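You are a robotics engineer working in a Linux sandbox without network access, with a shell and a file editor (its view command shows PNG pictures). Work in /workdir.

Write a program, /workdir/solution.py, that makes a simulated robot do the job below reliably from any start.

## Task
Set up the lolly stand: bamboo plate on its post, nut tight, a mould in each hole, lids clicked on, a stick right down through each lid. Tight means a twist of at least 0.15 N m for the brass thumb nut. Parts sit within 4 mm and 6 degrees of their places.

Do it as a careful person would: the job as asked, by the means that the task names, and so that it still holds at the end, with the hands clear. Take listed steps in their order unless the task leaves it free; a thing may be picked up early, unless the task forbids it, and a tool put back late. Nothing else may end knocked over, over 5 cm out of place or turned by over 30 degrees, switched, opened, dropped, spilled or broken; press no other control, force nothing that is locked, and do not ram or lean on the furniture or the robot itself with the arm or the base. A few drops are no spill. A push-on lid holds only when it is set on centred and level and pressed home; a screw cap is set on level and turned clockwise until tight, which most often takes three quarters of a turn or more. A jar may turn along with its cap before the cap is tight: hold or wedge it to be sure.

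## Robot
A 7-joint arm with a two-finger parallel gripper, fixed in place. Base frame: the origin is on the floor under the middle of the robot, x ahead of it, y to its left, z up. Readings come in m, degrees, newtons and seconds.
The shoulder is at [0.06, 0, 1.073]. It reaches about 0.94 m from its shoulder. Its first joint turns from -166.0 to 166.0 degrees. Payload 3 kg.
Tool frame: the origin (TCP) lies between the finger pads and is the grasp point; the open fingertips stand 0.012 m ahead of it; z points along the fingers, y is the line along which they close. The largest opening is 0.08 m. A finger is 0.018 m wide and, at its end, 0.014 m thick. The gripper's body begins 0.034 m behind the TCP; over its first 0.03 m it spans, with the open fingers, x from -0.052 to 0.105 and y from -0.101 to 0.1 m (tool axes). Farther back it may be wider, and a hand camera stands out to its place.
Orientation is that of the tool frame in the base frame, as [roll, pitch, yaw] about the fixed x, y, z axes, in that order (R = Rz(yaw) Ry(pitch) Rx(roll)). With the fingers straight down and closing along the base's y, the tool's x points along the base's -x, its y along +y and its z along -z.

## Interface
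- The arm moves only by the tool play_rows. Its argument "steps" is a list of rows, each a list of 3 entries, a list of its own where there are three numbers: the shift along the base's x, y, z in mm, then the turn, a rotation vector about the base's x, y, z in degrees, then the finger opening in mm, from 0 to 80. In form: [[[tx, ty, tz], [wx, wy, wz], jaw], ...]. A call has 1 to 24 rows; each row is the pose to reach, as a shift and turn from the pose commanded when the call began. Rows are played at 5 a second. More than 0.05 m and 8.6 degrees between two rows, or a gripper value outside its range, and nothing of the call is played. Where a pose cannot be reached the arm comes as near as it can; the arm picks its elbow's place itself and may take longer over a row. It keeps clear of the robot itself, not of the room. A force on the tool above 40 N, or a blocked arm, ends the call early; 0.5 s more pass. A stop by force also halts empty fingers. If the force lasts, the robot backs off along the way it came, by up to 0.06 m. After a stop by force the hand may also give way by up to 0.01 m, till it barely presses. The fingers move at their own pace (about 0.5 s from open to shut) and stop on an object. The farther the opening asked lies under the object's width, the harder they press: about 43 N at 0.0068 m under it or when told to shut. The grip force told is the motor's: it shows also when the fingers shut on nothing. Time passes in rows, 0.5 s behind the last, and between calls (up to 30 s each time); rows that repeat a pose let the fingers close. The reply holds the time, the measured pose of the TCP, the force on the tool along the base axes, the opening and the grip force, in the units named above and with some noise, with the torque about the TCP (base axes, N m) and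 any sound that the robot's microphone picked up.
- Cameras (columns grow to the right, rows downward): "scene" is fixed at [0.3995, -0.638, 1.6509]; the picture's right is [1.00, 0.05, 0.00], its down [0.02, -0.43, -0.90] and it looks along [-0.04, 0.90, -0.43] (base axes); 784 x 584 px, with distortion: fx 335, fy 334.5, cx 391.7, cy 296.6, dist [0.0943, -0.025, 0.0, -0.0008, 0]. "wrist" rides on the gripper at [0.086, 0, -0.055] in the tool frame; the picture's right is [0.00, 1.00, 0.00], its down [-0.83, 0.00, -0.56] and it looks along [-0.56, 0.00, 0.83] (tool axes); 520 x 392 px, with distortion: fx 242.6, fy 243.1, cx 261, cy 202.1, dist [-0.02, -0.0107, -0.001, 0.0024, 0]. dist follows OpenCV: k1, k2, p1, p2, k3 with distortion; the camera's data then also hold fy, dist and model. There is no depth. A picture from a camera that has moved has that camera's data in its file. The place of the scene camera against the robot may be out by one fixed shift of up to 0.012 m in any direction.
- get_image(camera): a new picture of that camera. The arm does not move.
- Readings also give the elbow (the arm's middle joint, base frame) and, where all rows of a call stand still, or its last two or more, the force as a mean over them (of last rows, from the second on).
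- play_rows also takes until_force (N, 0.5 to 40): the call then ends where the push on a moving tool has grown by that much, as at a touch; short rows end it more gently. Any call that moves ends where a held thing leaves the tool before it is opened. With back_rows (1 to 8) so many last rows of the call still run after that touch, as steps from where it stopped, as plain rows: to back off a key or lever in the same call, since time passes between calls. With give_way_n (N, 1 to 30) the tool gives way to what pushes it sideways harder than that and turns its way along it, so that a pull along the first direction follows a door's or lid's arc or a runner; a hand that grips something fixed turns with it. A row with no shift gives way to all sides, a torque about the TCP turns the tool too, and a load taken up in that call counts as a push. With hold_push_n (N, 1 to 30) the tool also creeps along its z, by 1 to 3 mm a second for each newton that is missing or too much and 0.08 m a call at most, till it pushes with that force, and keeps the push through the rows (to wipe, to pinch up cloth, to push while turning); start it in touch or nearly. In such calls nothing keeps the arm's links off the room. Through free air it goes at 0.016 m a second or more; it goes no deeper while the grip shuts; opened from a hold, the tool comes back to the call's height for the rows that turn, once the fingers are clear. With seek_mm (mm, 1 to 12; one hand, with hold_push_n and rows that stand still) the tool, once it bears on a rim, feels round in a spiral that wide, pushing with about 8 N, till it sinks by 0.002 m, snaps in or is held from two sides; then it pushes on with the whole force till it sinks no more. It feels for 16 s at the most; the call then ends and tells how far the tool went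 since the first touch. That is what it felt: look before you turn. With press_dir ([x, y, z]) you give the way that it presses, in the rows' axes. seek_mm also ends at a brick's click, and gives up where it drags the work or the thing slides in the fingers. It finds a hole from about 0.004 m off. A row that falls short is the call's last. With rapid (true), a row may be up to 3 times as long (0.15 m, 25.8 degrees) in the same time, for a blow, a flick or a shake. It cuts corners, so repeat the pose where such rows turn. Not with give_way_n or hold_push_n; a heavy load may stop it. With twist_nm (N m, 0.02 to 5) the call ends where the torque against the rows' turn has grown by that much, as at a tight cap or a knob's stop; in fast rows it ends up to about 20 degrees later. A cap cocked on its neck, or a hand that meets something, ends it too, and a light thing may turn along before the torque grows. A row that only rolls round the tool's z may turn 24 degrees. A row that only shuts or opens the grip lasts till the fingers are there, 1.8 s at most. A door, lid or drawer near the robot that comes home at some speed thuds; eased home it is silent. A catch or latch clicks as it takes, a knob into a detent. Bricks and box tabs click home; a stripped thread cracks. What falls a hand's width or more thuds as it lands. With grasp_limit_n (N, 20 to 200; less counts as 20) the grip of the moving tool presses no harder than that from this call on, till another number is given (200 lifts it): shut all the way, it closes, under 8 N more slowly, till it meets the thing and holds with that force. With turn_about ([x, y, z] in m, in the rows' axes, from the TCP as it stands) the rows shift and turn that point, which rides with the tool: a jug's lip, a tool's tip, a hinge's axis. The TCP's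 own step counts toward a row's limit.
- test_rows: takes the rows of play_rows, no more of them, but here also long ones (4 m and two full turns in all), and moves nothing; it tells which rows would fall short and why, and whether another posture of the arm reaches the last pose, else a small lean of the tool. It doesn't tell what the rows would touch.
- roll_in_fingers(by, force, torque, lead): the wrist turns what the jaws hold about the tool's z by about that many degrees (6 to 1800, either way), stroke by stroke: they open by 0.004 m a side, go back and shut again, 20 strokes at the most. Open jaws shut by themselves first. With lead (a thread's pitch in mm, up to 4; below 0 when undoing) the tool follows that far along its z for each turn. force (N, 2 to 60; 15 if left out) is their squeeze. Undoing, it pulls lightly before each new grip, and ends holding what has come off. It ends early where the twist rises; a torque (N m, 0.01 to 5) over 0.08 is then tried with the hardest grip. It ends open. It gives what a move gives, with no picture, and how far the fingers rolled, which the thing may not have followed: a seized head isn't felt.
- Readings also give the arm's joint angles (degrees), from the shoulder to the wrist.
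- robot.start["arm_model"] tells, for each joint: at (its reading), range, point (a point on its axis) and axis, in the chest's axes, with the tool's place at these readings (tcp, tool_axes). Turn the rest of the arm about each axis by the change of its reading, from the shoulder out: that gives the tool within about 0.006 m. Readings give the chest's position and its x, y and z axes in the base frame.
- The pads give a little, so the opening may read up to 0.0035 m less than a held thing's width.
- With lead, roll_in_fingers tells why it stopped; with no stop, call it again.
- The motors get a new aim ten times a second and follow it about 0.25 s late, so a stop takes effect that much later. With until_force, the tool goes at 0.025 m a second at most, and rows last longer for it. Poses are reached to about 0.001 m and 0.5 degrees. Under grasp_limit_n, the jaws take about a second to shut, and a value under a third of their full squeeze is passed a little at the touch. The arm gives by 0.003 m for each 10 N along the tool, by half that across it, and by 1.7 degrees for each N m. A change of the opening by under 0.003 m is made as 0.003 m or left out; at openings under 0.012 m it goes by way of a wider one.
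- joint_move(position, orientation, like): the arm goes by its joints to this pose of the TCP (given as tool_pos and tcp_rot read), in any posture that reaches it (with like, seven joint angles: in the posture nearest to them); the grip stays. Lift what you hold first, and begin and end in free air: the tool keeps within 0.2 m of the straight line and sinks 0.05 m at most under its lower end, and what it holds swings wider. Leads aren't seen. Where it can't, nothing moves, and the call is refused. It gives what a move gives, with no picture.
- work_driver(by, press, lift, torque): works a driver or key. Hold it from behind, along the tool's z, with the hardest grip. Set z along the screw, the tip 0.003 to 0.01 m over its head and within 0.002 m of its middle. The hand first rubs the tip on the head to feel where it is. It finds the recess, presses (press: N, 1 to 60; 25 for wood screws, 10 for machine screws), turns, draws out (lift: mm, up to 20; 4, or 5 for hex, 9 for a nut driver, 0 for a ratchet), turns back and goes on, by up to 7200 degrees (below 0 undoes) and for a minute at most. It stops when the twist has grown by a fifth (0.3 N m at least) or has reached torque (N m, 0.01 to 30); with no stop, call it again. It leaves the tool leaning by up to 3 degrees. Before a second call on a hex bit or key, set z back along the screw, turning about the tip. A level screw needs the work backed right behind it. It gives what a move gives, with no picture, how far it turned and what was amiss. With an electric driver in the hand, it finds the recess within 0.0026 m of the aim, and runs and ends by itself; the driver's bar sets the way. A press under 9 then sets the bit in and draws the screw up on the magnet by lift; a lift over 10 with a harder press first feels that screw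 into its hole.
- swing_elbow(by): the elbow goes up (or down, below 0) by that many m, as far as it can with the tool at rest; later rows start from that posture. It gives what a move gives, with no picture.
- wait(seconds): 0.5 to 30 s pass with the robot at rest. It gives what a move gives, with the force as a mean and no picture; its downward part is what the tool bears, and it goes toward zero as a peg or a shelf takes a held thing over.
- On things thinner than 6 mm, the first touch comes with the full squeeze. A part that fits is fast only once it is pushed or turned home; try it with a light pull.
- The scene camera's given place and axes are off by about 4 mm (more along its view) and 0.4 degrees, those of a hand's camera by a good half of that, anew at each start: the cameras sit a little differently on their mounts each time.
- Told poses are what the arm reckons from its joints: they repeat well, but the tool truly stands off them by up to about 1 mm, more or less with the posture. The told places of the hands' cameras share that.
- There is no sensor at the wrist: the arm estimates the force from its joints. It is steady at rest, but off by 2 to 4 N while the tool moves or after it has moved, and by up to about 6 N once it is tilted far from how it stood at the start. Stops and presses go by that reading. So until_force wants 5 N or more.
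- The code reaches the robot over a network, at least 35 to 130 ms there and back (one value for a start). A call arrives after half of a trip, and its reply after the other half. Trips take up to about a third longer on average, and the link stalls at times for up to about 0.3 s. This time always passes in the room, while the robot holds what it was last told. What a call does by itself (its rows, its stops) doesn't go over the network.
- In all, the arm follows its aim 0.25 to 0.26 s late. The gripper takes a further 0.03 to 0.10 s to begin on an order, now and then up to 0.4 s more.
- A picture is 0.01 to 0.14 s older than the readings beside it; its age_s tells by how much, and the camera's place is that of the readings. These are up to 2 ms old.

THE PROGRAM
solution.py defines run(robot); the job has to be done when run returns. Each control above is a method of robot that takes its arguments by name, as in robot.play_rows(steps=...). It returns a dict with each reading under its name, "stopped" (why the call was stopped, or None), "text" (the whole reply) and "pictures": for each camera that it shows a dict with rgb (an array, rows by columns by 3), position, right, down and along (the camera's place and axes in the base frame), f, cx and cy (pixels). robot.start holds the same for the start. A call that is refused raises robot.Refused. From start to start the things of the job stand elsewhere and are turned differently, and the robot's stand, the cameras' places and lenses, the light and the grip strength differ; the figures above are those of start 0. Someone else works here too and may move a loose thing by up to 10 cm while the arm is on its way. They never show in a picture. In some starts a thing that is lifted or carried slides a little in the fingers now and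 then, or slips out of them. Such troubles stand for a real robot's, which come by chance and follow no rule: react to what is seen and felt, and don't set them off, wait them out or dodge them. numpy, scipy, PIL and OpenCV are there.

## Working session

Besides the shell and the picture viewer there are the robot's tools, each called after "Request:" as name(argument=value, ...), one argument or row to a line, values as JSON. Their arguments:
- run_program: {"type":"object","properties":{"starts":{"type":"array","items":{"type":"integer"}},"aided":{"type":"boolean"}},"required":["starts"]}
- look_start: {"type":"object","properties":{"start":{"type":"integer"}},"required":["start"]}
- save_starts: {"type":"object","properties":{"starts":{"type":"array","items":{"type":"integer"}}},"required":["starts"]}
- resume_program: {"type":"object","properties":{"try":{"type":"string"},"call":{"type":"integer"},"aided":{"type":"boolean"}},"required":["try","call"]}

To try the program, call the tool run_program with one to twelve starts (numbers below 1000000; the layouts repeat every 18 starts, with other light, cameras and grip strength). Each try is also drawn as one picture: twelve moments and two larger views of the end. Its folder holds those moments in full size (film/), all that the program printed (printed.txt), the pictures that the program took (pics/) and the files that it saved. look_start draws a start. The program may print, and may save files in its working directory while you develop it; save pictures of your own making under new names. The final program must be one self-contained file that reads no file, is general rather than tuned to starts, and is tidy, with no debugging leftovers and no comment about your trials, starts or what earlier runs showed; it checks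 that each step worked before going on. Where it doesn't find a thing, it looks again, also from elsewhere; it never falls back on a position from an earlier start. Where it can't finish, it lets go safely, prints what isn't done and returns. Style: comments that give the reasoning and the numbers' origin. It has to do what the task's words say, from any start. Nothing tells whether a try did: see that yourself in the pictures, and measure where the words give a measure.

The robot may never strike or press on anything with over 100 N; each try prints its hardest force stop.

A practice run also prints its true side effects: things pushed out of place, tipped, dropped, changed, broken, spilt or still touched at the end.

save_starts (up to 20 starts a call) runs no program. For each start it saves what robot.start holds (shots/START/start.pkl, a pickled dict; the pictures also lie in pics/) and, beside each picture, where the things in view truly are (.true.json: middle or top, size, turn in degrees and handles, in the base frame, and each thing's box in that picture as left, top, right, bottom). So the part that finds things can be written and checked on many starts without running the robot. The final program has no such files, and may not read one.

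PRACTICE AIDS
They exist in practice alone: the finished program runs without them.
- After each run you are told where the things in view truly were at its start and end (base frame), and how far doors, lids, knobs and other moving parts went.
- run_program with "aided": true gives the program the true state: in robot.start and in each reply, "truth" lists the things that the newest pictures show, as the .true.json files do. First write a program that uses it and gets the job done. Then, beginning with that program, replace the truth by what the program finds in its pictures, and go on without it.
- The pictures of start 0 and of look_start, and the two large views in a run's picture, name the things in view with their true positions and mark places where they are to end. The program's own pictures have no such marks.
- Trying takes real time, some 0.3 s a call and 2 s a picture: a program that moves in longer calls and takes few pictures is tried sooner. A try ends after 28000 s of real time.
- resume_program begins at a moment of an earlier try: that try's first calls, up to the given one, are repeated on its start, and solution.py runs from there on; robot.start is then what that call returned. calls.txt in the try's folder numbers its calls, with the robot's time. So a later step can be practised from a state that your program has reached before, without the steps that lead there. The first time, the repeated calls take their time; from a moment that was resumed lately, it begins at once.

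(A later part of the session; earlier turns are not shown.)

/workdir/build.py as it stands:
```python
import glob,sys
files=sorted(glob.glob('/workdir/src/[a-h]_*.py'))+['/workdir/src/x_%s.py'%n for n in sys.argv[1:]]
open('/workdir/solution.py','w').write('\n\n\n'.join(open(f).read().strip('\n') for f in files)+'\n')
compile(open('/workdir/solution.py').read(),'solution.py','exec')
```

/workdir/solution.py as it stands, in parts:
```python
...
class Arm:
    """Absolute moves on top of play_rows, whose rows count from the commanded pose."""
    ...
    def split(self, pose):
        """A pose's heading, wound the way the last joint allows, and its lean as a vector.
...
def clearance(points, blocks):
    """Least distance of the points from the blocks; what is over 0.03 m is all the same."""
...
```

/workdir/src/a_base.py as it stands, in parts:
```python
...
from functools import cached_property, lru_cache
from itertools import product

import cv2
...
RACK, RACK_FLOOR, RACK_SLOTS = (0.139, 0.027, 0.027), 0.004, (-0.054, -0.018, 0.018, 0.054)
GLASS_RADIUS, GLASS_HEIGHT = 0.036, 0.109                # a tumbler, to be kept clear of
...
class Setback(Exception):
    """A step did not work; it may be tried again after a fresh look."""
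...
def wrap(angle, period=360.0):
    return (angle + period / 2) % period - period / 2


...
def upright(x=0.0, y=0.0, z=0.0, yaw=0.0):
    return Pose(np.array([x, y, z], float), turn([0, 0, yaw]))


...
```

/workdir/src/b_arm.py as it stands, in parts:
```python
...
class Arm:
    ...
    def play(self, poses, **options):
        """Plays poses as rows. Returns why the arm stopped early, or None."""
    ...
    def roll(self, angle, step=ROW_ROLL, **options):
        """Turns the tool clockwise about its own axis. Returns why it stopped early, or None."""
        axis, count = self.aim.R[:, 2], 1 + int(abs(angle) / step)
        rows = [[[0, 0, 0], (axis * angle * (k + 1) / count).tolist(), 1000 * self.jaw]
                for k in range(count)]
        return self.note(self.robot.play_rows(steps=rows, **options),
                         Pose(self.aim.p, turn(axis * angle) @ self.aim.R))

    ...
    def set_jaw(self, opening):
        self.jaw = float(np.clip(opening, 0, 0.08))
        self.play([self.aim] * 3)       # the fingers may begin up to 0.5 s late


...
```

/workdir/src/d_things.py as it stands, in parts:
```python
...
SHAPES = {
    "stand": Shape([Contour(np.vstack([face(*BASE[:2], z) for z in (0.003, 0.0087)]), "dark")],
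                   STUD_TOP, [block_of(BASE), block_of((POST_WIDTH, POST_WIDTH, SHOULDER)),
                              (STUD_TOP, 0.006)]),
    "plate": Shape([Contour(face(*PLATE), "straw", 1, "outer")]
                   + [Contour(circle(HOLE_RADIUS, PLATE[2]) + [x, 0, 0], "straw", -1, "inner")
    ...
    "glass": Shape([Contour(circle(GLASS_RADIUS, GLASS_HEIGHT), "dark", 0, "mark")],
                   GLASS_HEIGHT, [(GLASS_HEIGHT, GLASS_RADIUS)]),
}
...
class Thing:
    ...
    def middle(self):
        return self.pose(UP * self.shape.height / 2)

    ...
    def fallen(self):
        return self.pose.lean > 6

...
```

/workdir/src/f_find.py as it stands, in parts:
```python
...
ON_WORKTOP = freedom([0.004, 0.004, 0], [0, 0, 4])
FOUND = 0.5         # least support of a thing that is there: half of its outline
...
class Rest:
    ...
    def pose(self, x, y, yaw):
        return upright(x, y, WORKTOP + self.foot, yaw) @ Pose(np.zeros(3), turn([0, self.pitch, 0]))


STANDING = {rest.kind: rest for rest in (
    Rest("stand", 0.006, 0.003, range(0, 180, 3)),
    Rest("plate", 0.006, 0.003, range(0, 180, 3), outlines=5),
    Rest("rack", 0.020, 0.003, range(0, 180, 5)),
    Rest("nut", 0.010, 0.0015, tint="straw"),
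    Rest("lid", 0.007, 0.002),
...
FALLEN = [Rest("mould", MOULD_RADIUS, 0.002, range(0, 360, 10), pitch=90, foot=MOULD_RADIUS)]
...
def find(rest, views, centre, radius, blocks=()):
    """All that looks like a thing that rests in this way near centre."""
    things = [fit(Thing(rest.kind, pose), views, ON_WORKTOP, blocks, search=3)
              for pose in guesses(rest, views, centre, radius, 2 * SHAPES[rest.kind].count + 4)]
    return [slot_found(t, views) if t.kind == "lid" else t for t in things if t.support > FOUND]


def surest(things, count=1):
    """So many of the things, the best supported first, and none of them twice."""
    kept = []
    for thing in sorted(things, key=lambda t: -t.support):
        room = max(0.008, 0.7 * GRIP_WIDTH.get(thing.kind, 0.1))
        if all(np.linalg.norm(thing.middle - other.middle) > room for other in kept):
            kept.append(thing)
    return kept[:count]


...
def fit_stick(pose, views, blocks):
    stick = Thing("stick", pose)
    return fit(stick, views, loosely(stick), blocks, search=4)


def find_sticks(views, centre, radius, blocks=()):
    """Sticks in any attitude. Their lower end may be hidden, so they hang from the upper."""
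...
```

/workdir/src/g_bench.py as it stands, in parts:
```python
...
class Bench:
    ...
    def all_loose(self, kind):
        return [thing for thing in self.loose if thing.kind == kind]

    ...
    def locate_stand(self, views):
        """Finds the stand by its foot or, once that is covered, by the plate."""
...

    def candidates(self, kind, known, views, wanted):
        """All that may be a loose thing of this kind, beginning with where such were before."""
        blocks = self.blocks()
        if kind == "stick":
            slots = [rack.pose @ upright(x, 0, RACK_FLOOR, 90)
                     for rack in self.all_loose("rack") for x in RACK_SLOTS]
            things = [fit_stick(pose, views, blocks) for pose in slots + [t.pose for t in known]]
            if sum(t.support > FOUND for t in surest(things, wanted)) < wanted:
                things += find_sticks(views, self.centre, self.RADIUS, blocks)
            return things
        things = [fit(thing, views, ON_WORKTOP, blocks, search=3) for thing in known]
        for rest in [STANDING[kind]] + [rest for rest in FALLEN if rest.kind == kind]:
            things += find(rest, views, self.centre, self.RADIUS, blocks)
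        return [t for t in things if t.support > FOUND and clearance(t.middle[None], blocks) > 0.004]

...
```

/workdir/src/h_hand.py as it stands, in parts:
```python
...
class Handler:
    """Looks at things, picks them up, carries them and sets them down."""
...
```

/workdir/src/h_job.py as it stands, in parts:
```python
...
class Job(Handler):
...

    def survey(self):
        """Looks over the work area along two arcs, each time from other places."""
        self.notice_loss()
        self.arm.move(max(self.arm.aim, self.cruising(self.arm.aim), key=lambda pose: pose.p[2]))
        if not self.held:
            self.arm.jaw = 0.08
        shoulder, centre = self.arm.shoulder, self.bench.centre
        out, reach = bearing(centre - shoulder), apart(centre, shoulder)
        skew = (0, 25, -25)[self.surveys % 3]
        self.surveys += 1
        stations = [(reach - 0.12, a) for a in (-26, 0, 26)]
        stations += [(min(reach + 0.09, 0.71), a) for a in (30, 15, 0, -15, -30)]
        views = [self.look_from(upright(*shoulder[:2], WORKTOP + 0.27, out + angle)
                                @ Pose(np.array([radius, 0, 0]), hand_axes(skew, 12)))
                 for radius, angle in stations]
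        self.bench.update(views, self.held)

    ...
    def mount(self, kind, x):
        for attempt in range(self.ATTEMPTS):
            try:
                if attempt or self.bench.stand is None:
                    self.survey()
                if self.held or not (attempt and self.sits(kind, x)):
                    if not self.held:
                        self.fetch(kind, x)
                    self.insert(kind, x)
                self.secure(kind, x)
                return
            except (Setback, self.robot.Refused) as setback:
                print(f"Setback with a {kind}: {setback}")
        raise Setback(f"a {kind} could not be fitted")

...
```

View /workdir/v/m.png

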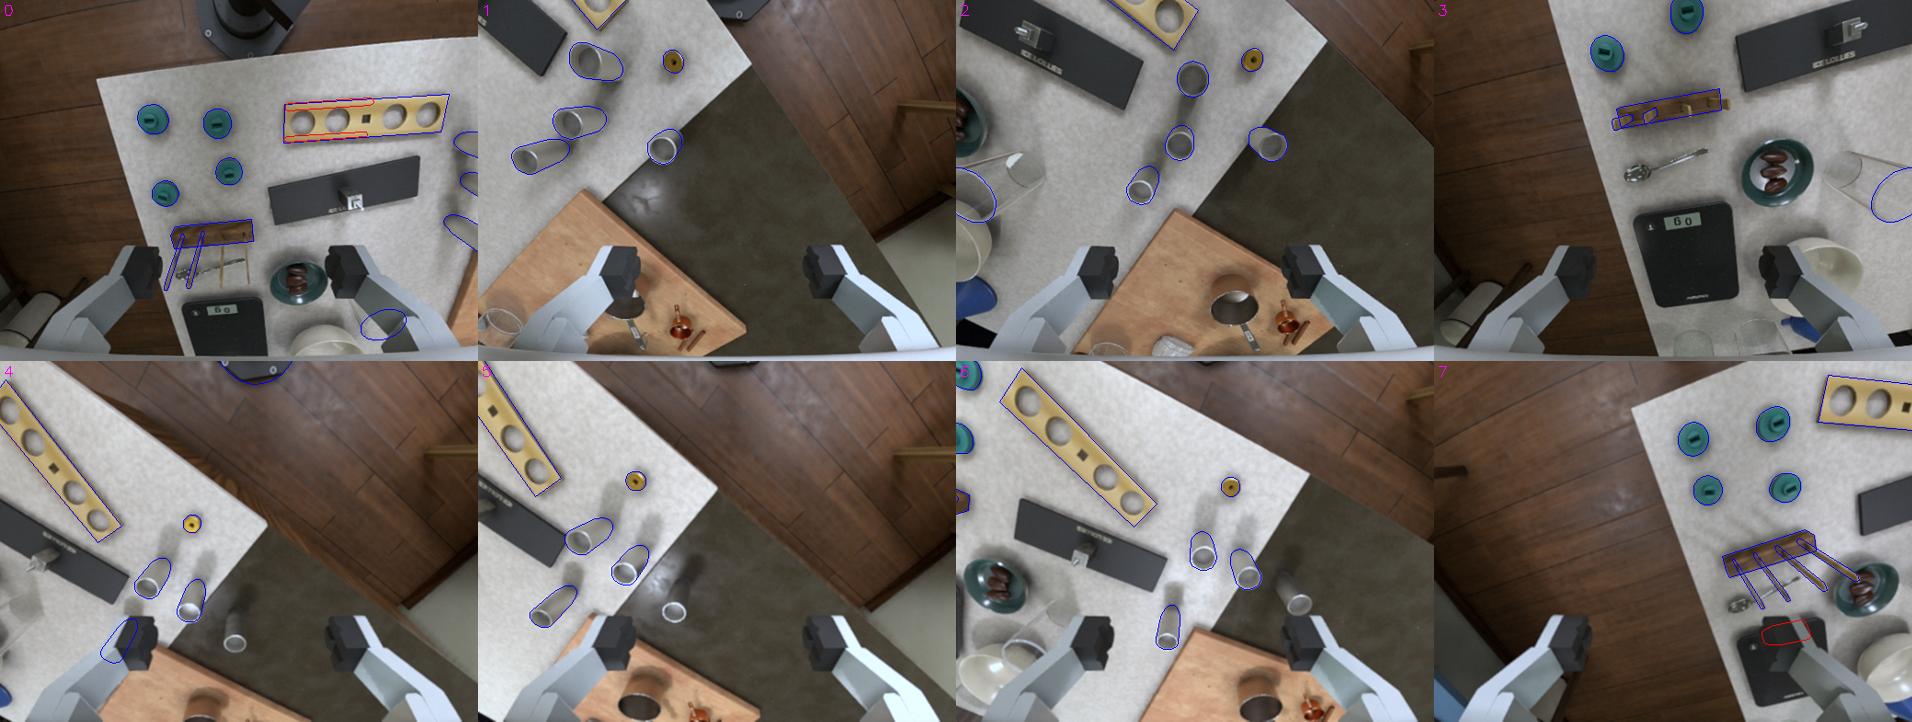

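```bash
cd /workdir && python - <<'E'
p='src/g_bench.py'; s=open(p).read()
a=s.index('    def candidates(')
s=s[:a]+'''    def standing(self, kind, known, views, blocks):
        """All that may be an upright thing of this kind, where such were before or elsewhere."""
        if kind == "stick":     # hard to see from straight above, so no support is demanded
            return [fit_stick(rack.pose @ upright(x, 0, RACK_FLOOR, 90), views, blocks)
                    for rack in self.all_loose("rack") for x in RACK_SLOTS]
        things = [fit(t, views, ON_WORKTOP, blocks, search=3) for t in known if not t.fallen]
        return plausible(things + find(STANDING[kind], views, self.centre, self.RADIUS, blocks),
                         blocks)

    def lying(self, kind, views, blocks):
        if kind == "stick":
            return plausible(find_sticks(views, self.centre, self.RADIUS, blocks), blocks)
        return plausible([thing for rest in FALLEN if rest.kind == kind
                          for thing in find(rest, views, self.centre, self.RADIUS, blocks)], blocks)

    def update(self, views, held, needed):
        """Finds everything anew; parts of the needed kind also where they have fallen."""
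        known, self.loose = self.loose, []
        stand_found = self.locate_stand(views)
        used = [kind for kind, _ in self.fitted] + ([held.kind] if held else [])
        for kind in ("plate", "rack", "lid", "nut", "mould", "stick", "glass"):
            wanted, blocks = SHAPES[kind].count - used.count(kind), self.blocks()
            if wanted:
                things = self.standing(kind, [t for t in known if t.kind == kind], views, blocks)
                if kind == needed and sum(t.support > 0.6 for t in surest(things, wanted)) < wanted:
                    things += self.lying(kind, views, blocks)
                self.loose += surest(things, wanted)
        if not stand_found:
            raise Setback("the stand is not to be seen")
'''
open(p,'w').write(s)
p='src/f_find.py'; s=open(p).read()
s=s.replace('''def surest(''','''def plausible(things, blocks):
    """The things that are well supported and not inside of something else."""
    return [t for t in things if t.support > FOUND and clearance(t.middle[None], blocks) > 0.003]


def surest(''')
open(p,'w').write(s)
p='src/d_things.py'; s=open(p).read()
s=s.replace("GLASS_HEIGHT, [(GLASS_HEIGHT, GLASS_RADIUS)]),","GLASS_HEIGHT, [(GLASS_HEIGHT, GLASS_RADIUS)], 4),      # all likely ones count")
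open(p,'w').write(s)
p='src/h_job.py'; s=open(p).read()
s=s.replace("def survey(self):","def survey(self, needed):").replace("self.bench.update(views, self.held)","self.bench.update(views, self.held, needed)").replace("self.survey()","self.survey(kind)")
open(p,'w').write(s)
p='src/a_base.py'; s=open(p).read()
s=s.replace("from itertools import product\n","from itertools import product, takewhile\n")
open(p,'w').write(s)
E
cat > src/x_log.py <<'E'
# ---------------------------------------------------------------------------- practice log
import json as _json, sys as _sys, traceback as _tb, pickle as _pickle, time as _time
np.set_printoptions(suppress=True, precision=1, linewidth=200)
_NAMES={'lolly stand':'stand','bamboo plate':'plate','brass thumb nut':'nut','lolly mould':'mould','slotted lid':'lid','lolly stick':'stick','drinking glass':'glass'}
class Logged:
    def __init__(s, robot):
        s.r = robot; s.start = robot.start; s.Refused = robot.Refused; s.last = robot.start; s.log = []; s.n = 0; s.truth = []
        s.calls = open('rows.txt', 'w', buffering=1)
    def __getattr__(s, name):
        def call(**k):
            r = getattr(s.r, name)(**k); s.n += 1
            st = _tb.extract_stack()
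            where = '>'.join(f.name for f in st[:-1] if f.filename == st[-1].filename and f.name not in ('run', '<listcomp>', 'look', 'play', '<module>', 'assemble', 'mount', 'wrapped', 'look_from'))
            if name == 'get_image':
                s.log.append(dict(tag=where, n=s.n, truth=r.get('truth', []), tool_pos=s.last['tool_pos'], tcp_rot=s.last['tcp_rot'], opening=s.last['opening']))
                _json.dump(s.log, open('log.json', 'w'))
                print(s.n, 'PIC', len(s.log) - 1, where, file=s.calls)
            elif 'tool_pos' in r:
                s.last = r
                print(s.n, name[:4], where, {a: b for a, b in k.items() if a != 'steps'}, len(k.get('steps', [])), r['time_s'], r['tool_pos'], r['tcp_rot'], r['ft_force'], r['moment'][2], r['opening'], r['joint angles'],
                      (r['stopped'] or '')[:75], [l for l in r['text'].splitlines() if l.startswith('heard')], file=s.calls)
            else:
                print(s.n, name, where, r['text'][:300], file=s.calls)
            return r
        return call
def _err(job, t, back=2):
    T = [x for e in job.robot.log[-back:] for x in e['truth'] if _NAMES.get(x['name']) == t.kind]
    if not T: return ''
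    x = min(T[::-1], key=lambda x: np.linalg.norm(t.middle - x['centre']))
    return 'ERR %s yaw %.1f tilt %d' % (1000 * (t.middle - x['centre']), wrap(t.pose.yaw - x['yaw'], 180) if t.kind in ('stand', 'plate', 'lid', 'stick') else 0, x['tilt'])
def _spy(cls, name, say):
    inner = getattr(cls, name)
    def wrapped(self, *a, **k):
        r = inner(self, *a, **k)
        print('%d/%d' % (self.robot.n, len(self.robot.log) - 1), name, say(self, r, *a))
        return r
    setattr(cls, name, wrapped)
_fit = fit; _last = []
def fit(*a, **k):
    r = _fit(*a, **k); _last[:] = [r]; return r
def _plain(t): return t and (t.kind, t.pose.p, t.pose.R, t.support)
def _dump(s):
    b = s.bench
    _pickle.dump(dict(mount=(s.eye.mount.p, s.eye.mount.R), centre=b.centre, stand=b.stand and (b.stand.p, b.stand.R), fitted=dict(b.fitted), loose=[_plain(t) for t in b.loose], vacated=list(b.vacated), held=_plain(s.held), n=s.robot.n, pic=len(s.robot.log) - 1), open('states.pkl', 'ab'))
    return ''
_look = Handler.look
def look(s):
    v = _look(s); _dump(s); return v
Handler.look = look
_spy(Job, 'calibrate', lambda s, r, p: '%s %.2f %s %s' % (r, _last[0].support, 1000 * s.eye.mount.p, _err(s, _last[0])))
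_spy(Job, 'survey', lambda s, r, *a: ' '.join('%s%s %.2f' % (t.kind[:3], 'F' * bool(t.fallen), t.support) for t in s.bench.loose))
_spy(Job, 'choose', lambda s, r, kind, *a: r[0] and '%s %s head %.0f lean %s at %s' % (kind, 1000 * r[0].middle, *s.arm.split(r[0].pose @ r[1].hand), 1000 * r[1].hand.p))
_spy(Handler, 'measured', lambda s, r, t, *a: '%s %.2f moved %s %.1f lean %.1f %s' % (t.kind, r.support, 1000 * (r.middle - t.middle), wrap(r.pose.yaw - t.pose.yaw), r.pose.lean, _err(s, r)))
_spy(Handler, 'sighted', lambda s, r, v: '%.2f %s open %.1f' % (_last[0].support, r and 1000 * (r.p - s.held.pose.p), 1000 * s.arm.opening))
_spy(Handler, 'follow_load', lambda s, r, v: '%s %s' % ('SLID' * bool(r), _err(s, Thing(s.held.kind, v.hand @ s.held.pose), 1)))
_spy(Handler, 'lower', lambda s, r, *a: '%s %.1f %s' % (s.held.kind, 1000 * r, s.arm.reading['ft_force']))
_spy(Job, 'feel_in', lambda s, r, k, t: 'SEEK %s' % (1000 * ((s.arm.pose @ s.held.pose).p - t.p)))
_spy(Job, 'push', lambda s, r, *a: s.arm.sounds)
_spy(Job, 'press', lambda s, r, *a: 'PRESS')
_spy(Job, 'secure', lambda s, r, *a: 'DONE %s t=%.0f cpu=%.0f' % (a, s.arm.reading['time_s'], _time.process_time()))
_init = Setback.__init__
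def _noted(self, *a):
    _init(self, *a); print('   !', a[0], _last and '(last fit %s %.2f)' % (_last[0].kind, _last[0].support))
Setback.__init__ = _noted
_run = run
def run(robot):
    out = _sys.stdout; _sys.stdout = open('out.txt', 'w', buffering=1)
    try: _run(Logged(robot))
    except Exception: print(_tb.format_exc())
    _sys.stdout = out; print(open('out.txt').read()[-120:])
E
python build.py log && wc solution.py && python -c "import pyflakes" 2>&1; python -m pyflakes solution.py 2>&1 | head
```

```text
 1590  8863 75494 solution.py
Traceback (most recent call last):
  File "<string>", line 1, in <module>
    import pyflakes
ModuleNotFoundError: No module named 'pyflakes'
python3.13: No module named pyflakes
```

Request:
run_program(
  starts=[0],
  aided=true,
)

```text
start 0: the program ran to its end; ended at 620 s after 422 calls; force stops 0; side effects: none; picture: runs/011_start0/film.png
truly, at the start (base frame, m): lolly stand middle [0.493, 0.485, 0.933], turned -44.0 degrees; bamboo plate middle [0.427, 0.414, 0.904], turned -49.0 degrees; lolly mould middle [0.25, 0.513, 0.939], turned -85.0 degrees; lolly stick middle [0.748, 0.32, 0.967], turned 45.0 degrees; lolly mould middle [0.274, 0.661, 0.939], turned -71.0 degrees; lolly stick middle [0.724, 0.344, 0.967], turned 45.0 degrees; lolly mould middle [0.38, 0.614, 0.939], turned -54.0 degrees; lolly stick middle [0.697, 0.371, 0.967], turned 45.0 degrees; lolly mould middle [0.408, 0.694, 0.939], turned -12.0 degrees; lolly stick middle [0.671, 0.397, 0.967], turned 45.0 degrees; brass thumb nut middle [0.303, 0.428, 0.907], turned -86.0 degrees; slotted lid middle [0.575, 0.28, 0.911], turned -50.0 degrees; slotted lid middle [0.547, 0.209, 0.911], turned -54.0 degrees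; slotted lid middle [0.629, 0.349, 0.911], turned -57.0 degrees; slotted lid middle [0.643, 0.231, 0.911], turned -60.0 degrees
truly, at the end (base frame, m): lolly stand middle [0.493, 0.485, 0.933], turned -44.0 degrees; bamboo plate middle [0.493, 0.485, 0.95], turned -44.0 degrees; lolly mould middle [0.56, 0.42, 0.949], turned -91.0 degrees; lolly stick middle [0.463, 0.514, 0.977], turned 47.0 degrees; lolly mould middle [0.462, 0.514, 0.949], turned -74.0 degrees; lolly stick middle [0.425, 0.55, 0.977], turned 45.0 degrees; lolly mould middle [0.523, 0.456, 0.949], turned -78.0 degrees; lolly stick middle [0.524, 0.456, 0.977], turned 47.0 degrees; lolly mould middle [0.425, 0.549, 0.949], turned -63.0 degrees; lolly stick middle [0.56, 0.421, 0.976], turned 47.0 degrees; brass thumb nut middle [0.493, 0.485, 0.961], turned -120.0 degrees; slotted lid middle [0.462, 0.514, 0.991], turned 47.0 degrees; slotted lid middle [0.523, 0.456, 0.991], turned -135.0 degrees; slotted lid middle [0.425, 0.549, 0.991], turned 46.0 degrees; slotted lid middle [0.56, 0.42, 0.991], turned -133.0 degrees; drinking glass middle [0.626, 0.64, 0.955], turned -45.0 degrees
an 1.3 ERR [-0.6 -0.1 -0.7] yaw 4.3 tilt 0
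421/136 secure DONE ('stick', 0.093) t=618 cpu=48
The lolly stand is set up.
```

```bash
cd /workdir && cut -c1-150 runs/011_start0/out.txt | sed 's/  */ /g' | awk 'NR<=40 || (NR>75 && NR<90) || (NR>120 && NR<140)'; grep -c . runs/011_start0/out.txt; grep "roll {'twist" runs/011_start0/rows.txt | cut -c1-260 | tail -4; grep join runs/011_start0/rows.txt | cut -c1-250
```

```text
13/5 calibrate True 0.98 [-1.4 -0.1 -0.4] ERR [-0.8 -0.7 0. ] yaw 0.2 tilt 0
30/13 survey pla 0.99 rac 0.82 lid 0.80 lid 0.79 lid 0.79 lid 0.78 nut 0.87 mou 0.82 mou 0.82 mou 0.80 mou 0.80 sti 0.74 sti 0.72 sti 0.71 sti 0.70 gl
30/13 choose plate [426.1 413.5 904. ] head 131 lean [0. 0. 0.] at [-45. 0. 13.8]
34/15 measured plate 0.97 moved [-0. -0.1 0. ] -0.0 lean 0.0 ERR [-0.9 -0.6 0. ] yaw 0.2 tilt 0
41/17 sighted 0.88 [ 0.4 0.3 -0.4] open 52.8
41/17 follow_load ERR [-0.7 -0.6 0.5] yaw 0.2 tilt 0
41/17 measured stand 0.85 moved [-0. 0.2 0. ] -0.1 lean 0.0 ERR [-0.2 0.2 0.5] yaw 0.4 tilt 0
43/18 sighted 0.87 [-0.3 -0. -0.1] open 52.8
43/18 follow_load ERR [-0.5 -0.1 0.6] yaw 0.2 tilt 0
44/18 lower plate -0.0 [-0.1, -0.3, -0.7]
50/20 measured plate 0.96 moved [ 0.1 -0.1 0.3] 0.1 lean 0.4 ERR [-0.2 0. 0.3] yaw 0.5 tilt 0
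50/20 secure DONE ('plate', 0.0) t=86 cpu=22
50/20 choose nut [302.2 427.8 907.5] head 140 lean [0. 0. 0.] at [ 0. 0. 13.8]
54/22 measured nut 0.88 moved [0.2 0.2 0. ] -0.1 lean 0.0 ERR [-0.6 -0.1 0.5] yaw 0.0 tilt 0
58/23 sighted 0.86 [ 3.8 0.2 -2.4] open 25.6
62/25 sighted 0.82 [ 3.4 0.2 -2.3] open 25.6
62/25 follow_load ERR [-0.2 0. 0.1] yaw 0.0 tilt 0
62/25 measured plate 0.96 moved [-0.1 0.1 0. ] 0.1 lean 0.0 ERR [-0.3 0.2 0. ] yaw 0.5 tilt 0
64/26 sighted 0.84 [ 4.1 0.2 -2.3] open 25.6
64/26 follow_load ERR [-0.9 0.4 -0.4] yaw 0.0 tilt 0
65/26 lower nut 5.8 [0.9, -0.1, 0.0]
72/28 measured plate 0.95 moved [0.5 0.1 0. ] -0.0 lean 0.0 ERR [0.2 0.3 0. ] yaw 0.4 tilt 0
72/28 measured nut 0.94 moved [-0.4 -0.7 6.5] 1.2 lean 2.2 ERR [-0.2 -0.3 1. ] yaw 0.0 tilt 0
87/30 measured plate 0.93 moved [-0.2 -0.3 0. ] 0.0 lean 0.0 ERR [-1. 0.1 0. ] yaw 0.4 tilt 0
87/30 measured nut 0.90 moved [-0.2 -0.2 5.6] -0.9 lean 2.4 ERR [-0.1 -0.1 0.1] yaw 0.0 tilt 0
 ! the nut is not home (last fit nut 0.90)
Setback with a nut: the nut is not home
104/38 survey rac 0.82 lid 0.94 lid 0.93 lid 0.93 lid 0.92 mou 0.83 mou 0.81 mou 0.80 mou 0.80 sti 0.77 sti 0.71 sti 0.70 sti 0.67 gla 0.69 gla 0.61 g
108/40 measured plate 0.96 moved [-0. 0.1 0. ] -0.0 lean 0.0 ERR [-0.8 0.5 0. ] yaw 0.4 tilt 0
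108/40 measured nut 0.92 moved [-0.6 -0.9 6.5] 2.1 lean 2.1 ERR [-0.4 -0.4 1. ] yaw 0.0 tilt 0
112/42 measured plate 0.96 moved [-0. 0. 0.] 0.0 lean 0.0 ERR [-0.9 0.5 0. ] yaw 0.5 tilt 0
112/42 measured nut 0.93 moved [-0.5 -0.7 6.2] -1.2 lean 2.2 ERR [-0.4 -0.1 0.7] yaw 0.0 tilt 0
157/44 measured plate 0.96 moved [-0.5 -0.4 0. ] -0.0 lean 0.0 ERR [-0.4 0.1 0. ] yaw 0.5 tilt 0
157/44 measured nut 0.86 moved [ 0.4 -0. 1. ] 0.1 lean 2.2 ERR [0. 0.1 1.5] yaw 0.0 tilt 0
157/44 secure DONE ('nut', 0.0) t=271 cpu=33
157/44 choose mould [249.2 513.2 939. ] head 211 lean [0. 0. 0.] at [ 0. 0. 69.]
161/46 measured mould 0.83 moved [ 0.1 -0. 0. ] 1.3 lean 0.0 ERR [-0.8 0.2 0. ] yaw 0.0 tilt 0
165/47 sighted 0.76 [ 0. 0.1 -0.8] open 34.4
169/49 sighted 0.77 [ 0. 0.2 -0.8] open 34.4
169/49 follow_load ERR [-0.6 0.1 -1. ] yaw 0.0 tilt 0
234/74 follow_load ERR [-0.1 0.2 -0.3] yaw 0.0 tilt 0
235/74 lower mould -0.1 [0.8, 1.1, 0.3]
241/76 measured mould 0.92 moved [-0.8 0.2 0.1] 1.0 lean 0.7 ERR [-0.9 0.4 0.1] yaw 0.0 tilt 0
241/76 secure DONE ('mould', 0.093) t=379 cpu=38
241/76 choose lid [642.9 231.2 911. ] head 170 lean [0. 0. 0.] at [ 0. 0. 13.8]
245/78 measured lid 0.92 moved [-0.2 0.2 0. ] -0.5 lean 0.0 ERR [-0.3 0.4 0. ] yaw -0.4 tilt 0
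249/79 sighted 0.85 [ 0.1 0.3 -0.9] open 40.5
253/81 sighted 0.87 [-0.2 0.5 -0.3] open 40.5
253/81 follow_load ERR [-0.1 0.6 -0.2] yaw -0.2 tilt 0
253/81 measured mould 0.87 moved [0.7 0. 0. ] -3.2 lean 0.0 ERR [-0.7 -0.1 0. ] yaw 0.0 tilt 0
255/82 sighted 0.83 [ 0.7 0.2 -0.8] open 40.5
255/82 follow_load ERR [-0.1 0.4 0. ] yaw -0.2 tilt 0
256/82 lower lid 0.7 [0.5, 0.6, -0.9]
258/82 push heard: snap
322/105 measured mould 0.86 moved [-0.5 -0.3 0. ] -0.7 lean 0.0 ERR [-0.9 0.2 0. ] yaw 0.0 tilt 0
324/106 sighted 0.88 [ 0.2 0.5 -0.2] open 40.5
324/106 follow_load ERR [ 0.1 -0.3 -0.2] yaw 0.9 tilt 0
325/106 lower lid 1.5 [1.7, 0.3, 0.2]
327/106 push heard: snap
333/108 measured lid 0.94 moved [ 0.7 0.1 -0.1] -1.5 lean 0.6 ERR [-0.2 0.3 -0.1] yaw -1.2 tilt 0
333/108 secure DONE ('lid', 0.093) t=501 cpu=45
333/108 choose stick [670.6 396.4 966.5] head 45 lean [-1.5 0.2 0. ] at [ -0. -0. 117.]
337/110 measured stick 0.77 moved [ 0.3 0.1 -0. ] 0.0 lean 1.5 ERR [-0.1 -0.5 -0.5] yaw 0.1 tilt 1
345/112 sighted 0.85 [ 0. 0. -0.4] open 2.0
345/112 follow_load ERR [-0.5 0.2 -0.5] yaw 0.0 tilt 1
345/112 measured lid 0.93 moved [ 0.7 -0.9 0. ] -0.1 lean 0.0 ERR [-0.5 -0. 0. ] yaw -0.5 tilt 0
347/113 sighted 0.87 [ 0. 0. -0.3] open 2.0
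347/113 follow_load ERR [-0.2 0.2 0.6] yaw 0.0 tilt 1
349/113 lower stick 0.4 [1.2, 0.4, 1.0]
355/115 measured stick 0.82 moved [-0.3 0.1 -0.1] 0.4 lean 1.1 ERR [-0.9 -0.9 -0.6] yaw -0.1 tilt 0
355/115 secure DONE ('stick', -0.093) t=530 cpu=46
355/115 choose stick [696.2 370.8 966.5] head 45 lean [-1.5 -9.5 0. ] at [ 0. 0. 117.]
359/117 measured stick 0.81 moved [-0.9 -0. 0. ] 0.0 lean 1.6 ERR [-1.7 -0.2 -0.5] yaw 0.1 tilt 1
168
137 play secure>tighten>roll {'twist_nm': 0.26} 14 236.2 [0.493, 0.4846, 0.9695] [179.9, 0.0, 122.8] [4.2, 2.7, -1.5] -0.05 0.026 [50.9, 23.2, -3.0, 102.1, 1.4, 54.7, 104.5]  []
142 play secure>tighten>roll {'twist_nm': 0.26} 14 247.6 [0.4929, 0.4846, 0.9688] [179.9, 0.2, 123.3] [0.9, 0.9, -0.1] -0.08 0.026 [51.2, 23.3, -3.2, 102.0, 1.3, 54.6, 104.2]  []
147 play secure>tighten>roll {'twist_nm': 0.26} 14 258.5 [0.4926, 0.4851, 0.9691] [179.9, 0.0, -166.1] [0.8, -1.7, 0.8] -0.09 0.0255 [42.6, 23.4, 6.3, 101.9, -3.0, 54.8, 36.3] stopped in row 12: the torque grew by the amount asked; the commanded pose  []
152 play secure>tighten>roll {'twist_nm': 0.22} 21 266.0 [0.4927, 0.485, 0.968] [180.0, -0.2, 61.4] [2.0, 0.7, -1.1] -0.56 0.026 [12.3, 29.7, 41.3, 101.4, -22.8, 57.3, -179.1] stopped in row 3: the torque grew by the amount asked; the commanded pose i []
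```

View /workdir/runs/011_start0/film.png

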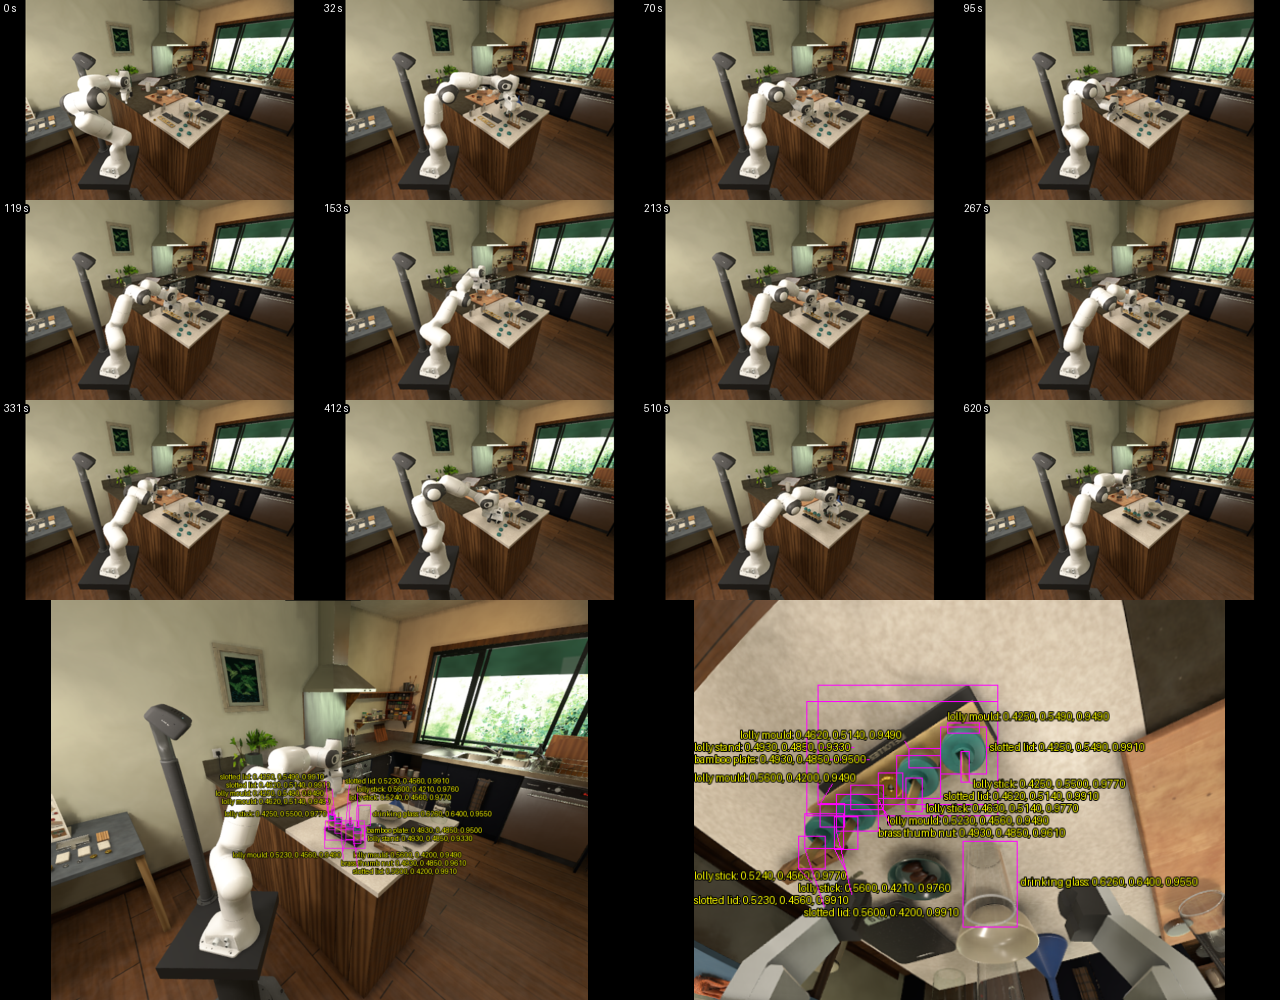

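```bash
cd /workdir && grep -E "twist|start_thread" runs/011_start0/rows.txt | sed 's/secure>tighten>//; s/the torque grew by the amount asked.*//' | cut -c1-220; grep -n "twist" mech.py | head; grep -h -i -E "twist|stroke" runs/00[3-6]*/printed.txt | cut -c1-200 | head -30
```

```text
66 play insert>start_thread {} 7 106.8 [0.493, 0.4853, 0.9734] [-180.0, 0.0, -92.6] [1.9, -0.5, -1.1] 0.08 0.0256 [48.6, 23.1, -0.4, 101.6, 0.2, 55.3, -39.3]  []
77 play roll {'twist_nm': 0.26} 14 124.1 [0.493, 0.4851, 0.9739] [179.9, -0.1, -51.4] [0.9, -0.3, -1.0] 0.13 0.0258 [47.2, 23.1, 1.2, 101.5, -0.7, 55.5, -79.9] stopped in row 6: 
82 play roll {'twist_nm': 0.22} 21 133.3 [0.4927, 0.4848, 0.9739] [180.0, 0.0, 48.2] [0.9, 0.1, -0.7] 0.03 0.0256 [33.6, 23.8, 16.4, 101.7, -7.9, 55.6, -175.0] stopped in row 9: 
117 play roll {'twist_nm': 0.26} 14 189.4 [0.493, 0.4848, 0.9736] [179.9, -0.1, 123.1] [4.1, 0.4, -1.4] 0.07 0.026 [51.5, 23.0, -3.6, 101.8, 1.8, 55.2, 104.0]  []
122 play roll {'twist_nm': 0.26} 14 200.7 [0.4928, 0.485, 0.9721] [180.0, 0.0, 123.2] [1.1, 0.3, -3.3] -0.02 0.026 [50.3, 23.1, -2.3, 101.8, 1.1, 55.2, 104.4]  []
127 play roll {'twist_nm': 0.26} 14 213.4 [0.493, 0.485, 0.9712] [-179.9, 0.1, 123.1] [4.7, 1.8, -1.0] -0.04 0.026 [51.9, 23.2, -4.1, 101.8, 1.9, 55.1, 104.0]  []
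132 play roll {'twist_nm': 0.26} 14 225.1 [0.4928, 0.4849, 0.9707] [179.9, 0.1, 122.9] [3.4, 2.0, -0.8] 0.05 0.026 [50.6, 23.1, -2.6, 102.0, 1.2, 54.8, 104.6]  []
137 play roll {'twist_nm': 0.26} 14 236.2 [0.493, 0.4846, 0.9695] [179.9, 0.0, 122.8] [4.2, 2.7, -1.5] -0.05 0.026 [50.9, 23.2, -3.0, 102.1, 1.4, 54.7, 104.5]  []
142 play roll {'twist_nm': 0.26} 14 247.6 [0.4929, 0.4846, 0.9688] [179.9, 0.2, 123.3] [0.9, 0.9, -0.1] -0.08 0.026 [51.2, 23.3, -3.2, 102.0, 1.3, 54.6, 104.2]  []
147 play roll {'twist_nm': 0.26} 14 258.5 [0.4926, 0.4851, 0.9691] [179.9, 0.0, -166.1] [0.8, -1.7, 0.8] -0.09 0.0255 [42.6, 23.4, 6.3, 101.9, -3.0, 54.8, 36.3] stopped in row 12: 
152 play roll {'twist_nm': 0.22} 21 266.0 [0.4927, 0.485, 0.968] [180.0, -0.2, 61.4] [2.0, 0.7, -1.1] -0.56 0.026 [12.3, 29.7, 41.3, 101.4, -22.8, 57.3, -179.1] stopped in row 3: 
56:        if 'twist' in a.last['text']: break
roll -> [0.4925, 0.485, 0.9718] [-179.5, 0.4, -177.0] [0.7, 0.9, -0.8] [-0.01, 0.26, -0.07] 0.0409 0.0 71.7 None ['mean force: [0.89, 1.05, -0.81]', 'fingers rolled: 720.0', 'strokes: 5']
roll -> [0.4922, 0.4849, 0.9709] [-178.9, 0.8, -177.5] [1.0, -0.1, 0.0] [-0.1, 0.15, -0.01] 0.0407 0.1 122.0 None ['mean force: [0.92, -0.1, -0.21]', 'fingers rolled: 720.0', 'strokes: 5']
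roll -> [0.4934, 0.4848, 0.9691] [-178.1, 0.7, -177.8] [1.6, -0.9, -0.8] [0.07, 0.31, -0.03] 0.0407 0.1 172.7 None ['mean force: [1.56, -0.89, -0.71]', 'fingers rolled: 720.0', 'strokes: 5']
roll -> [0.4928, 0.4844, 0.9681] [-180.0, 0.2, -61.4] [0.3, -0.6, -1.0] [-0.2, -0.01, -0.21] 0.0419 0.1 190.0 the twist at the wrist rose to the torque asked for ['mean force: [0.12, -0.71, -1.08]', '
roll -> [0.4929, 0.484, 0.9679] [180.0, 0.3, -66.0] [0.1, -0.5, -1.7] [-0.03, 0.12, -0.01] 0.0419 0.1 204.5 the twist at the wrist rose to the torque asked for ['mean force: [0.19, -0.58, -1.72]', 'fi
roll -> [0.4927, 0.4843, 0.9679] [180.0, 0.2, -74.7] [1.3, -0.6, -0.8] [0.08, 0.06, 0.01] 0.0409 0.0 219.4 the twist at the wrist rose to the torque asked for ['mean force: [1.51, -0.57, -0.84]', 'fin
roll -> [0.4924, 0.4846, 0.968] [-180.0, 0.1, -135.1] [1.0, -0.4, -0.2] [0.03, 0.07, 0.08] 0.0409 0.0 230.5 None ['mean force: [1.12, -0.42, -0.2]', 'fingers rolled: 90.0', 'strokes: 2']
roll -> [0.4926, 0.4853, 0.9677] [-180.0, 0.2, -134.7] [1.7, -0.7, -1.1] [0.12, 0.46, -0.06] 0.0409 0.0 243.2 None ['mean force: [1.83, -0.72, -1.25]', 'fingers rolled: 90.0', 'strokes: 2']
roll -> [0.4922, 0.4843, 0.9683] [-179.9, 0.1, -135.2] [0.8, -0.2, -0.1] [0.12, 0.18, -0.06] 0.0409 0.1 255.3 None ['mean force: [0.95, -0.47, -0.12]', 'fingers rolled: 90.0', 'strokes: 2']
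roll -> [0.4924, 0.4845, 0.968] [180.0, 0.4, -134.7] [1.9, -0.2, -1.6] [-0.25, 0.28, -0.04] 0.0409 0.1 266.2 None ['mean force: [1.94, -0.23, -1.47]', 'fingers rolled: 90.0', 'strokes: 2']
roll -> [0.4921, 0.4846, 0.9675] [180.0, 0.0, -135.1] [1.7, 0.1, -1.6] [-0.04, 0.18, -0.09] 0.0409 0.0 277.1 None ['mean force: [1.84, 0.07, -1.5]', 'fingers rolled: 90.0', 'strokes: 2']
```

```bash
cd /workdir && cat > src/x_nut.py <<'E'
def run(robot):
    a=Arm(robot); a.jaw=0
    def rep(tag):
        T={t['name']:t for t in robot.get_image(camera='wrist')['truth']}; r=a.reading
        print(tag,'hand',r['tcp_rot'][2],'nut',T['brass thumb nut']['yaw'],'stand',T['lolly stand']['yaw'] if 'lolly stand' in T else T['bamboo plate']['yaw'],'M',r['moment'][2],'op',r['opening'],(r['stopped'] or '')[:18])
    rep('start')
    a.roll(195); rep('195')
    for i in range(16): a.roll(4); rep('+4')
    print(a.reading['text'])
    a.set_jaw(.039); rep('open'); a.roll(-60); rep('back'); a.set_jaw(0); rep('shut')
    for i in range(8): a.roll(-2); rep('-2')
    a.roll(60,2,twist_nm=.3); rep('slow'); a.play([a.aim]*3); rep('rest')
    a.roll(-60); rep('undo'); a.roll(120,twist_nm=.3); rep('fast')
E
python build.py nut
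```

```text
(no output)
```

Request:
resume_program(
  try="011_start0",
  call=146,
  aided=true,
)

```text
start 0: the program crashed; ended at 284 s after 58 calls; force stops 0; side effects: lolly nut is still touched; picture: runs/012_start0/film.png
truly, at the start (base frame, m): lolly stand middle [0.493, 0.485, 0.933], turned -44.0 degrees; bamboo plate middle [0.427, 0.414, 0.904], turned -49.0 degrees; lolly mould middle [0.25, 0.513, 0.939], turned -85.0 degrees; lolly stick middle [0.748, 0.32, 0.967], turned 45.0 degrees; lolly mould middle [0.274, 0.661, 0.939], turned -71.0 degrees; lolly stick middle [0.724, 0.344, 0.967], turned 45.0 degrees; lolly mould middle [0.38, 0.614, 0.939], turned -54.0 degrees; lolly stick middle [0.697, 0.371, 0.967], turned 45.0 degrees; lolly mould middle [0.408, 0.694, 0.939], turned -12.0 degrees; lolly stick middle [0.671, 0.397, 0.967], turned 45.0 degrees; brass thumb nut middle [0.303, 0.428, 0.907], turned -86.0 degrees; slotted lid middle [0.575, 0.28, 0.911], turned -50.0 degrees; slotted lid middle [0.547, 0.209, 0.911], turned -54.0 degrees; slotted lid middle [0.629, 0.349, 0.911], turned -57.0 degrees; slotted lid middle [0.643, 0.231, 0.911], turned -60.0 degrees
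truly, at the end (base frame, m): lolly stand middle [0.493, 0.485, 0.933], turned -44.0 degrees; bamboo plate middle [0.493, 0.485, 0.95], turned -44.0 degrees; lolly mould middle [0.25, 0.513, 0.939], turned -85.0 degrees; lolly stick middle [0.748, 0.32, 0.967], turned 45.0 degrees; lolly mould middle [0.274, 0.661, 0.939], turned -71.0 degrees; lolly stick middle [0.724, 0.344, 0.967], turned 45.0 degrees; lolly mould middle [0.38, 0.614, 0.939], turned -54.0 degrees; lolly stick middle [0.697, 0.371, 0.967], turned 45.0 degrees; lolly mould middle [0.408, 0.694, 0.939], turned -12.0 degrees; lolly stick middle [0.671, 0.397, 0.967], turned 45.0 degrees; brass thumb nut middle [0.493, 0.485, 0.961], turned -109.0 degrees; slotted lid middle [0.575, 0.28, 0.911], turned -50.0 degrees; slotted lid middle [0.547, 0.209, 0.911], turned -54.0 degrees; slotted lid middle [0.629, 0.349, 0.911], turned -57.0 degrees; slotted lid middle [0.643, 0.231, 0.911], turned -60.0 degrees; dried date middle [0.678, 0.528, 0.915], turned -50.0 degrees
9.0 stand -44.0 M 0.1 op 0.0255 
+4 hand -155.1 nut -109.0 stand -44.0 M 0.32 op 0.0253 
+4 hand -158.9 nut -112.0 stand -44.0 M 0.29 op 0.0253 
+4 hand -162.9 nut -115.0 stand -44.0 M 0.31 op 0.0255 
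+4 hand -166.7 nut -117.0 stand -44.0 M 0.17 op 0.0256 
+4 hand -171.2 nut -117.0 stand -44.0 M 0.29 op 0.0259 
+4 hand -175.3 nut -117.0 stand -44.0 M 0.29 op 0.026 
+4 hand -179.2 nut -117.0 stand -44.0 M 0.26 op 0.026 
+4 hand 176.7 nut -117.0 stand -44.0 M 0.2 op 0.0258 
+4 hand 172.5 nut -117.0 stand -44.0 M -0.16 op 0.0256 
+4 hand 168.6 nut -117.0 stand -44.0 M 0.0 op 0.0253 
+4 hand 165.2 nut -117.0 stand -44.0 M 0.11 op 0.0255 
time_s: 272.1
tool_pos: [0.4928, 0.4851, 0.969]
tcp_rot: [-180.0, 0.1, 165.2]
ft_force: [-0.3, -1.3, 1.0]
moment: [-0.27, 0.21, 0.11]
opening: 0.0255
grasp_force: 43.1
joint angles: [46.3, 23.3, 2.2, 102.0, -1.2, 54.7, 63.8]
elbow: [0.1961, 0.147, 1.3309]
joints allow a turn about the tool's z of: [60.0, -300.0]
chest position: [0.0, 0.0001, 1.0731]
chest axes: [[1.0, 0.0, 0.0], [0.0, 1.0, 0.0], [0.0, 0.0, 1.0]]
open hand 164.3 nut -117.0 stand -44.0 M -0.22 op 0.0385 
back hand -135.3 nut -117.0 stand -44.0 M -0.15 op 0.0385 
shut hand -135.4 nut -117.0 stand -44.0 M 0.15 op 0.0255 
-2 hand -134.0 nut -117.0 stand -44.0 M -0.21 op 0.0253 
-2 hand -132.3 nut -117.0 stand -44.0 M -0.28 op 0.0253 
-2 hand -130.2 nut -117.0 stand -44.0 M -0.36 op 0.0253 
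-2 hand -128.3 nut -116.0 stand -44.0 M -0.51 op 0.0255 
-2 hand -126.2 nut -115.0 stand -44.0 M -0.34 op 0.0255 
-2 hand -124.3 nut -113.0 stand -44.0 M -0.36 op 0.0255 
-2 hand -122.2 nut -111.0 stand -44.0 M -0.45 op 0.0255 
-2 hand -120.2 nut -109.0 stand -44.0 M -0.35 op 0.0255 
Traceback (most recent call last):
  File "solution.py", line 1532, in run
    a.roll(60,2,twist_nm=.3); rep('slow'); a.play([a.aim]*3); rep('rest')
    ~~~~~~^^^^^^^^^^^^^^^^^^
  File "solution.py", line 258, in roll
    return self.note(self.robot.play_rows(steps=rows, **options),
                     ~~~~~~~~~~~~~~~~~~~~^^^^^^^^^^^^^^^^^^^^^^^
Refused: the rows must be a list of 1 to 24 entries
```

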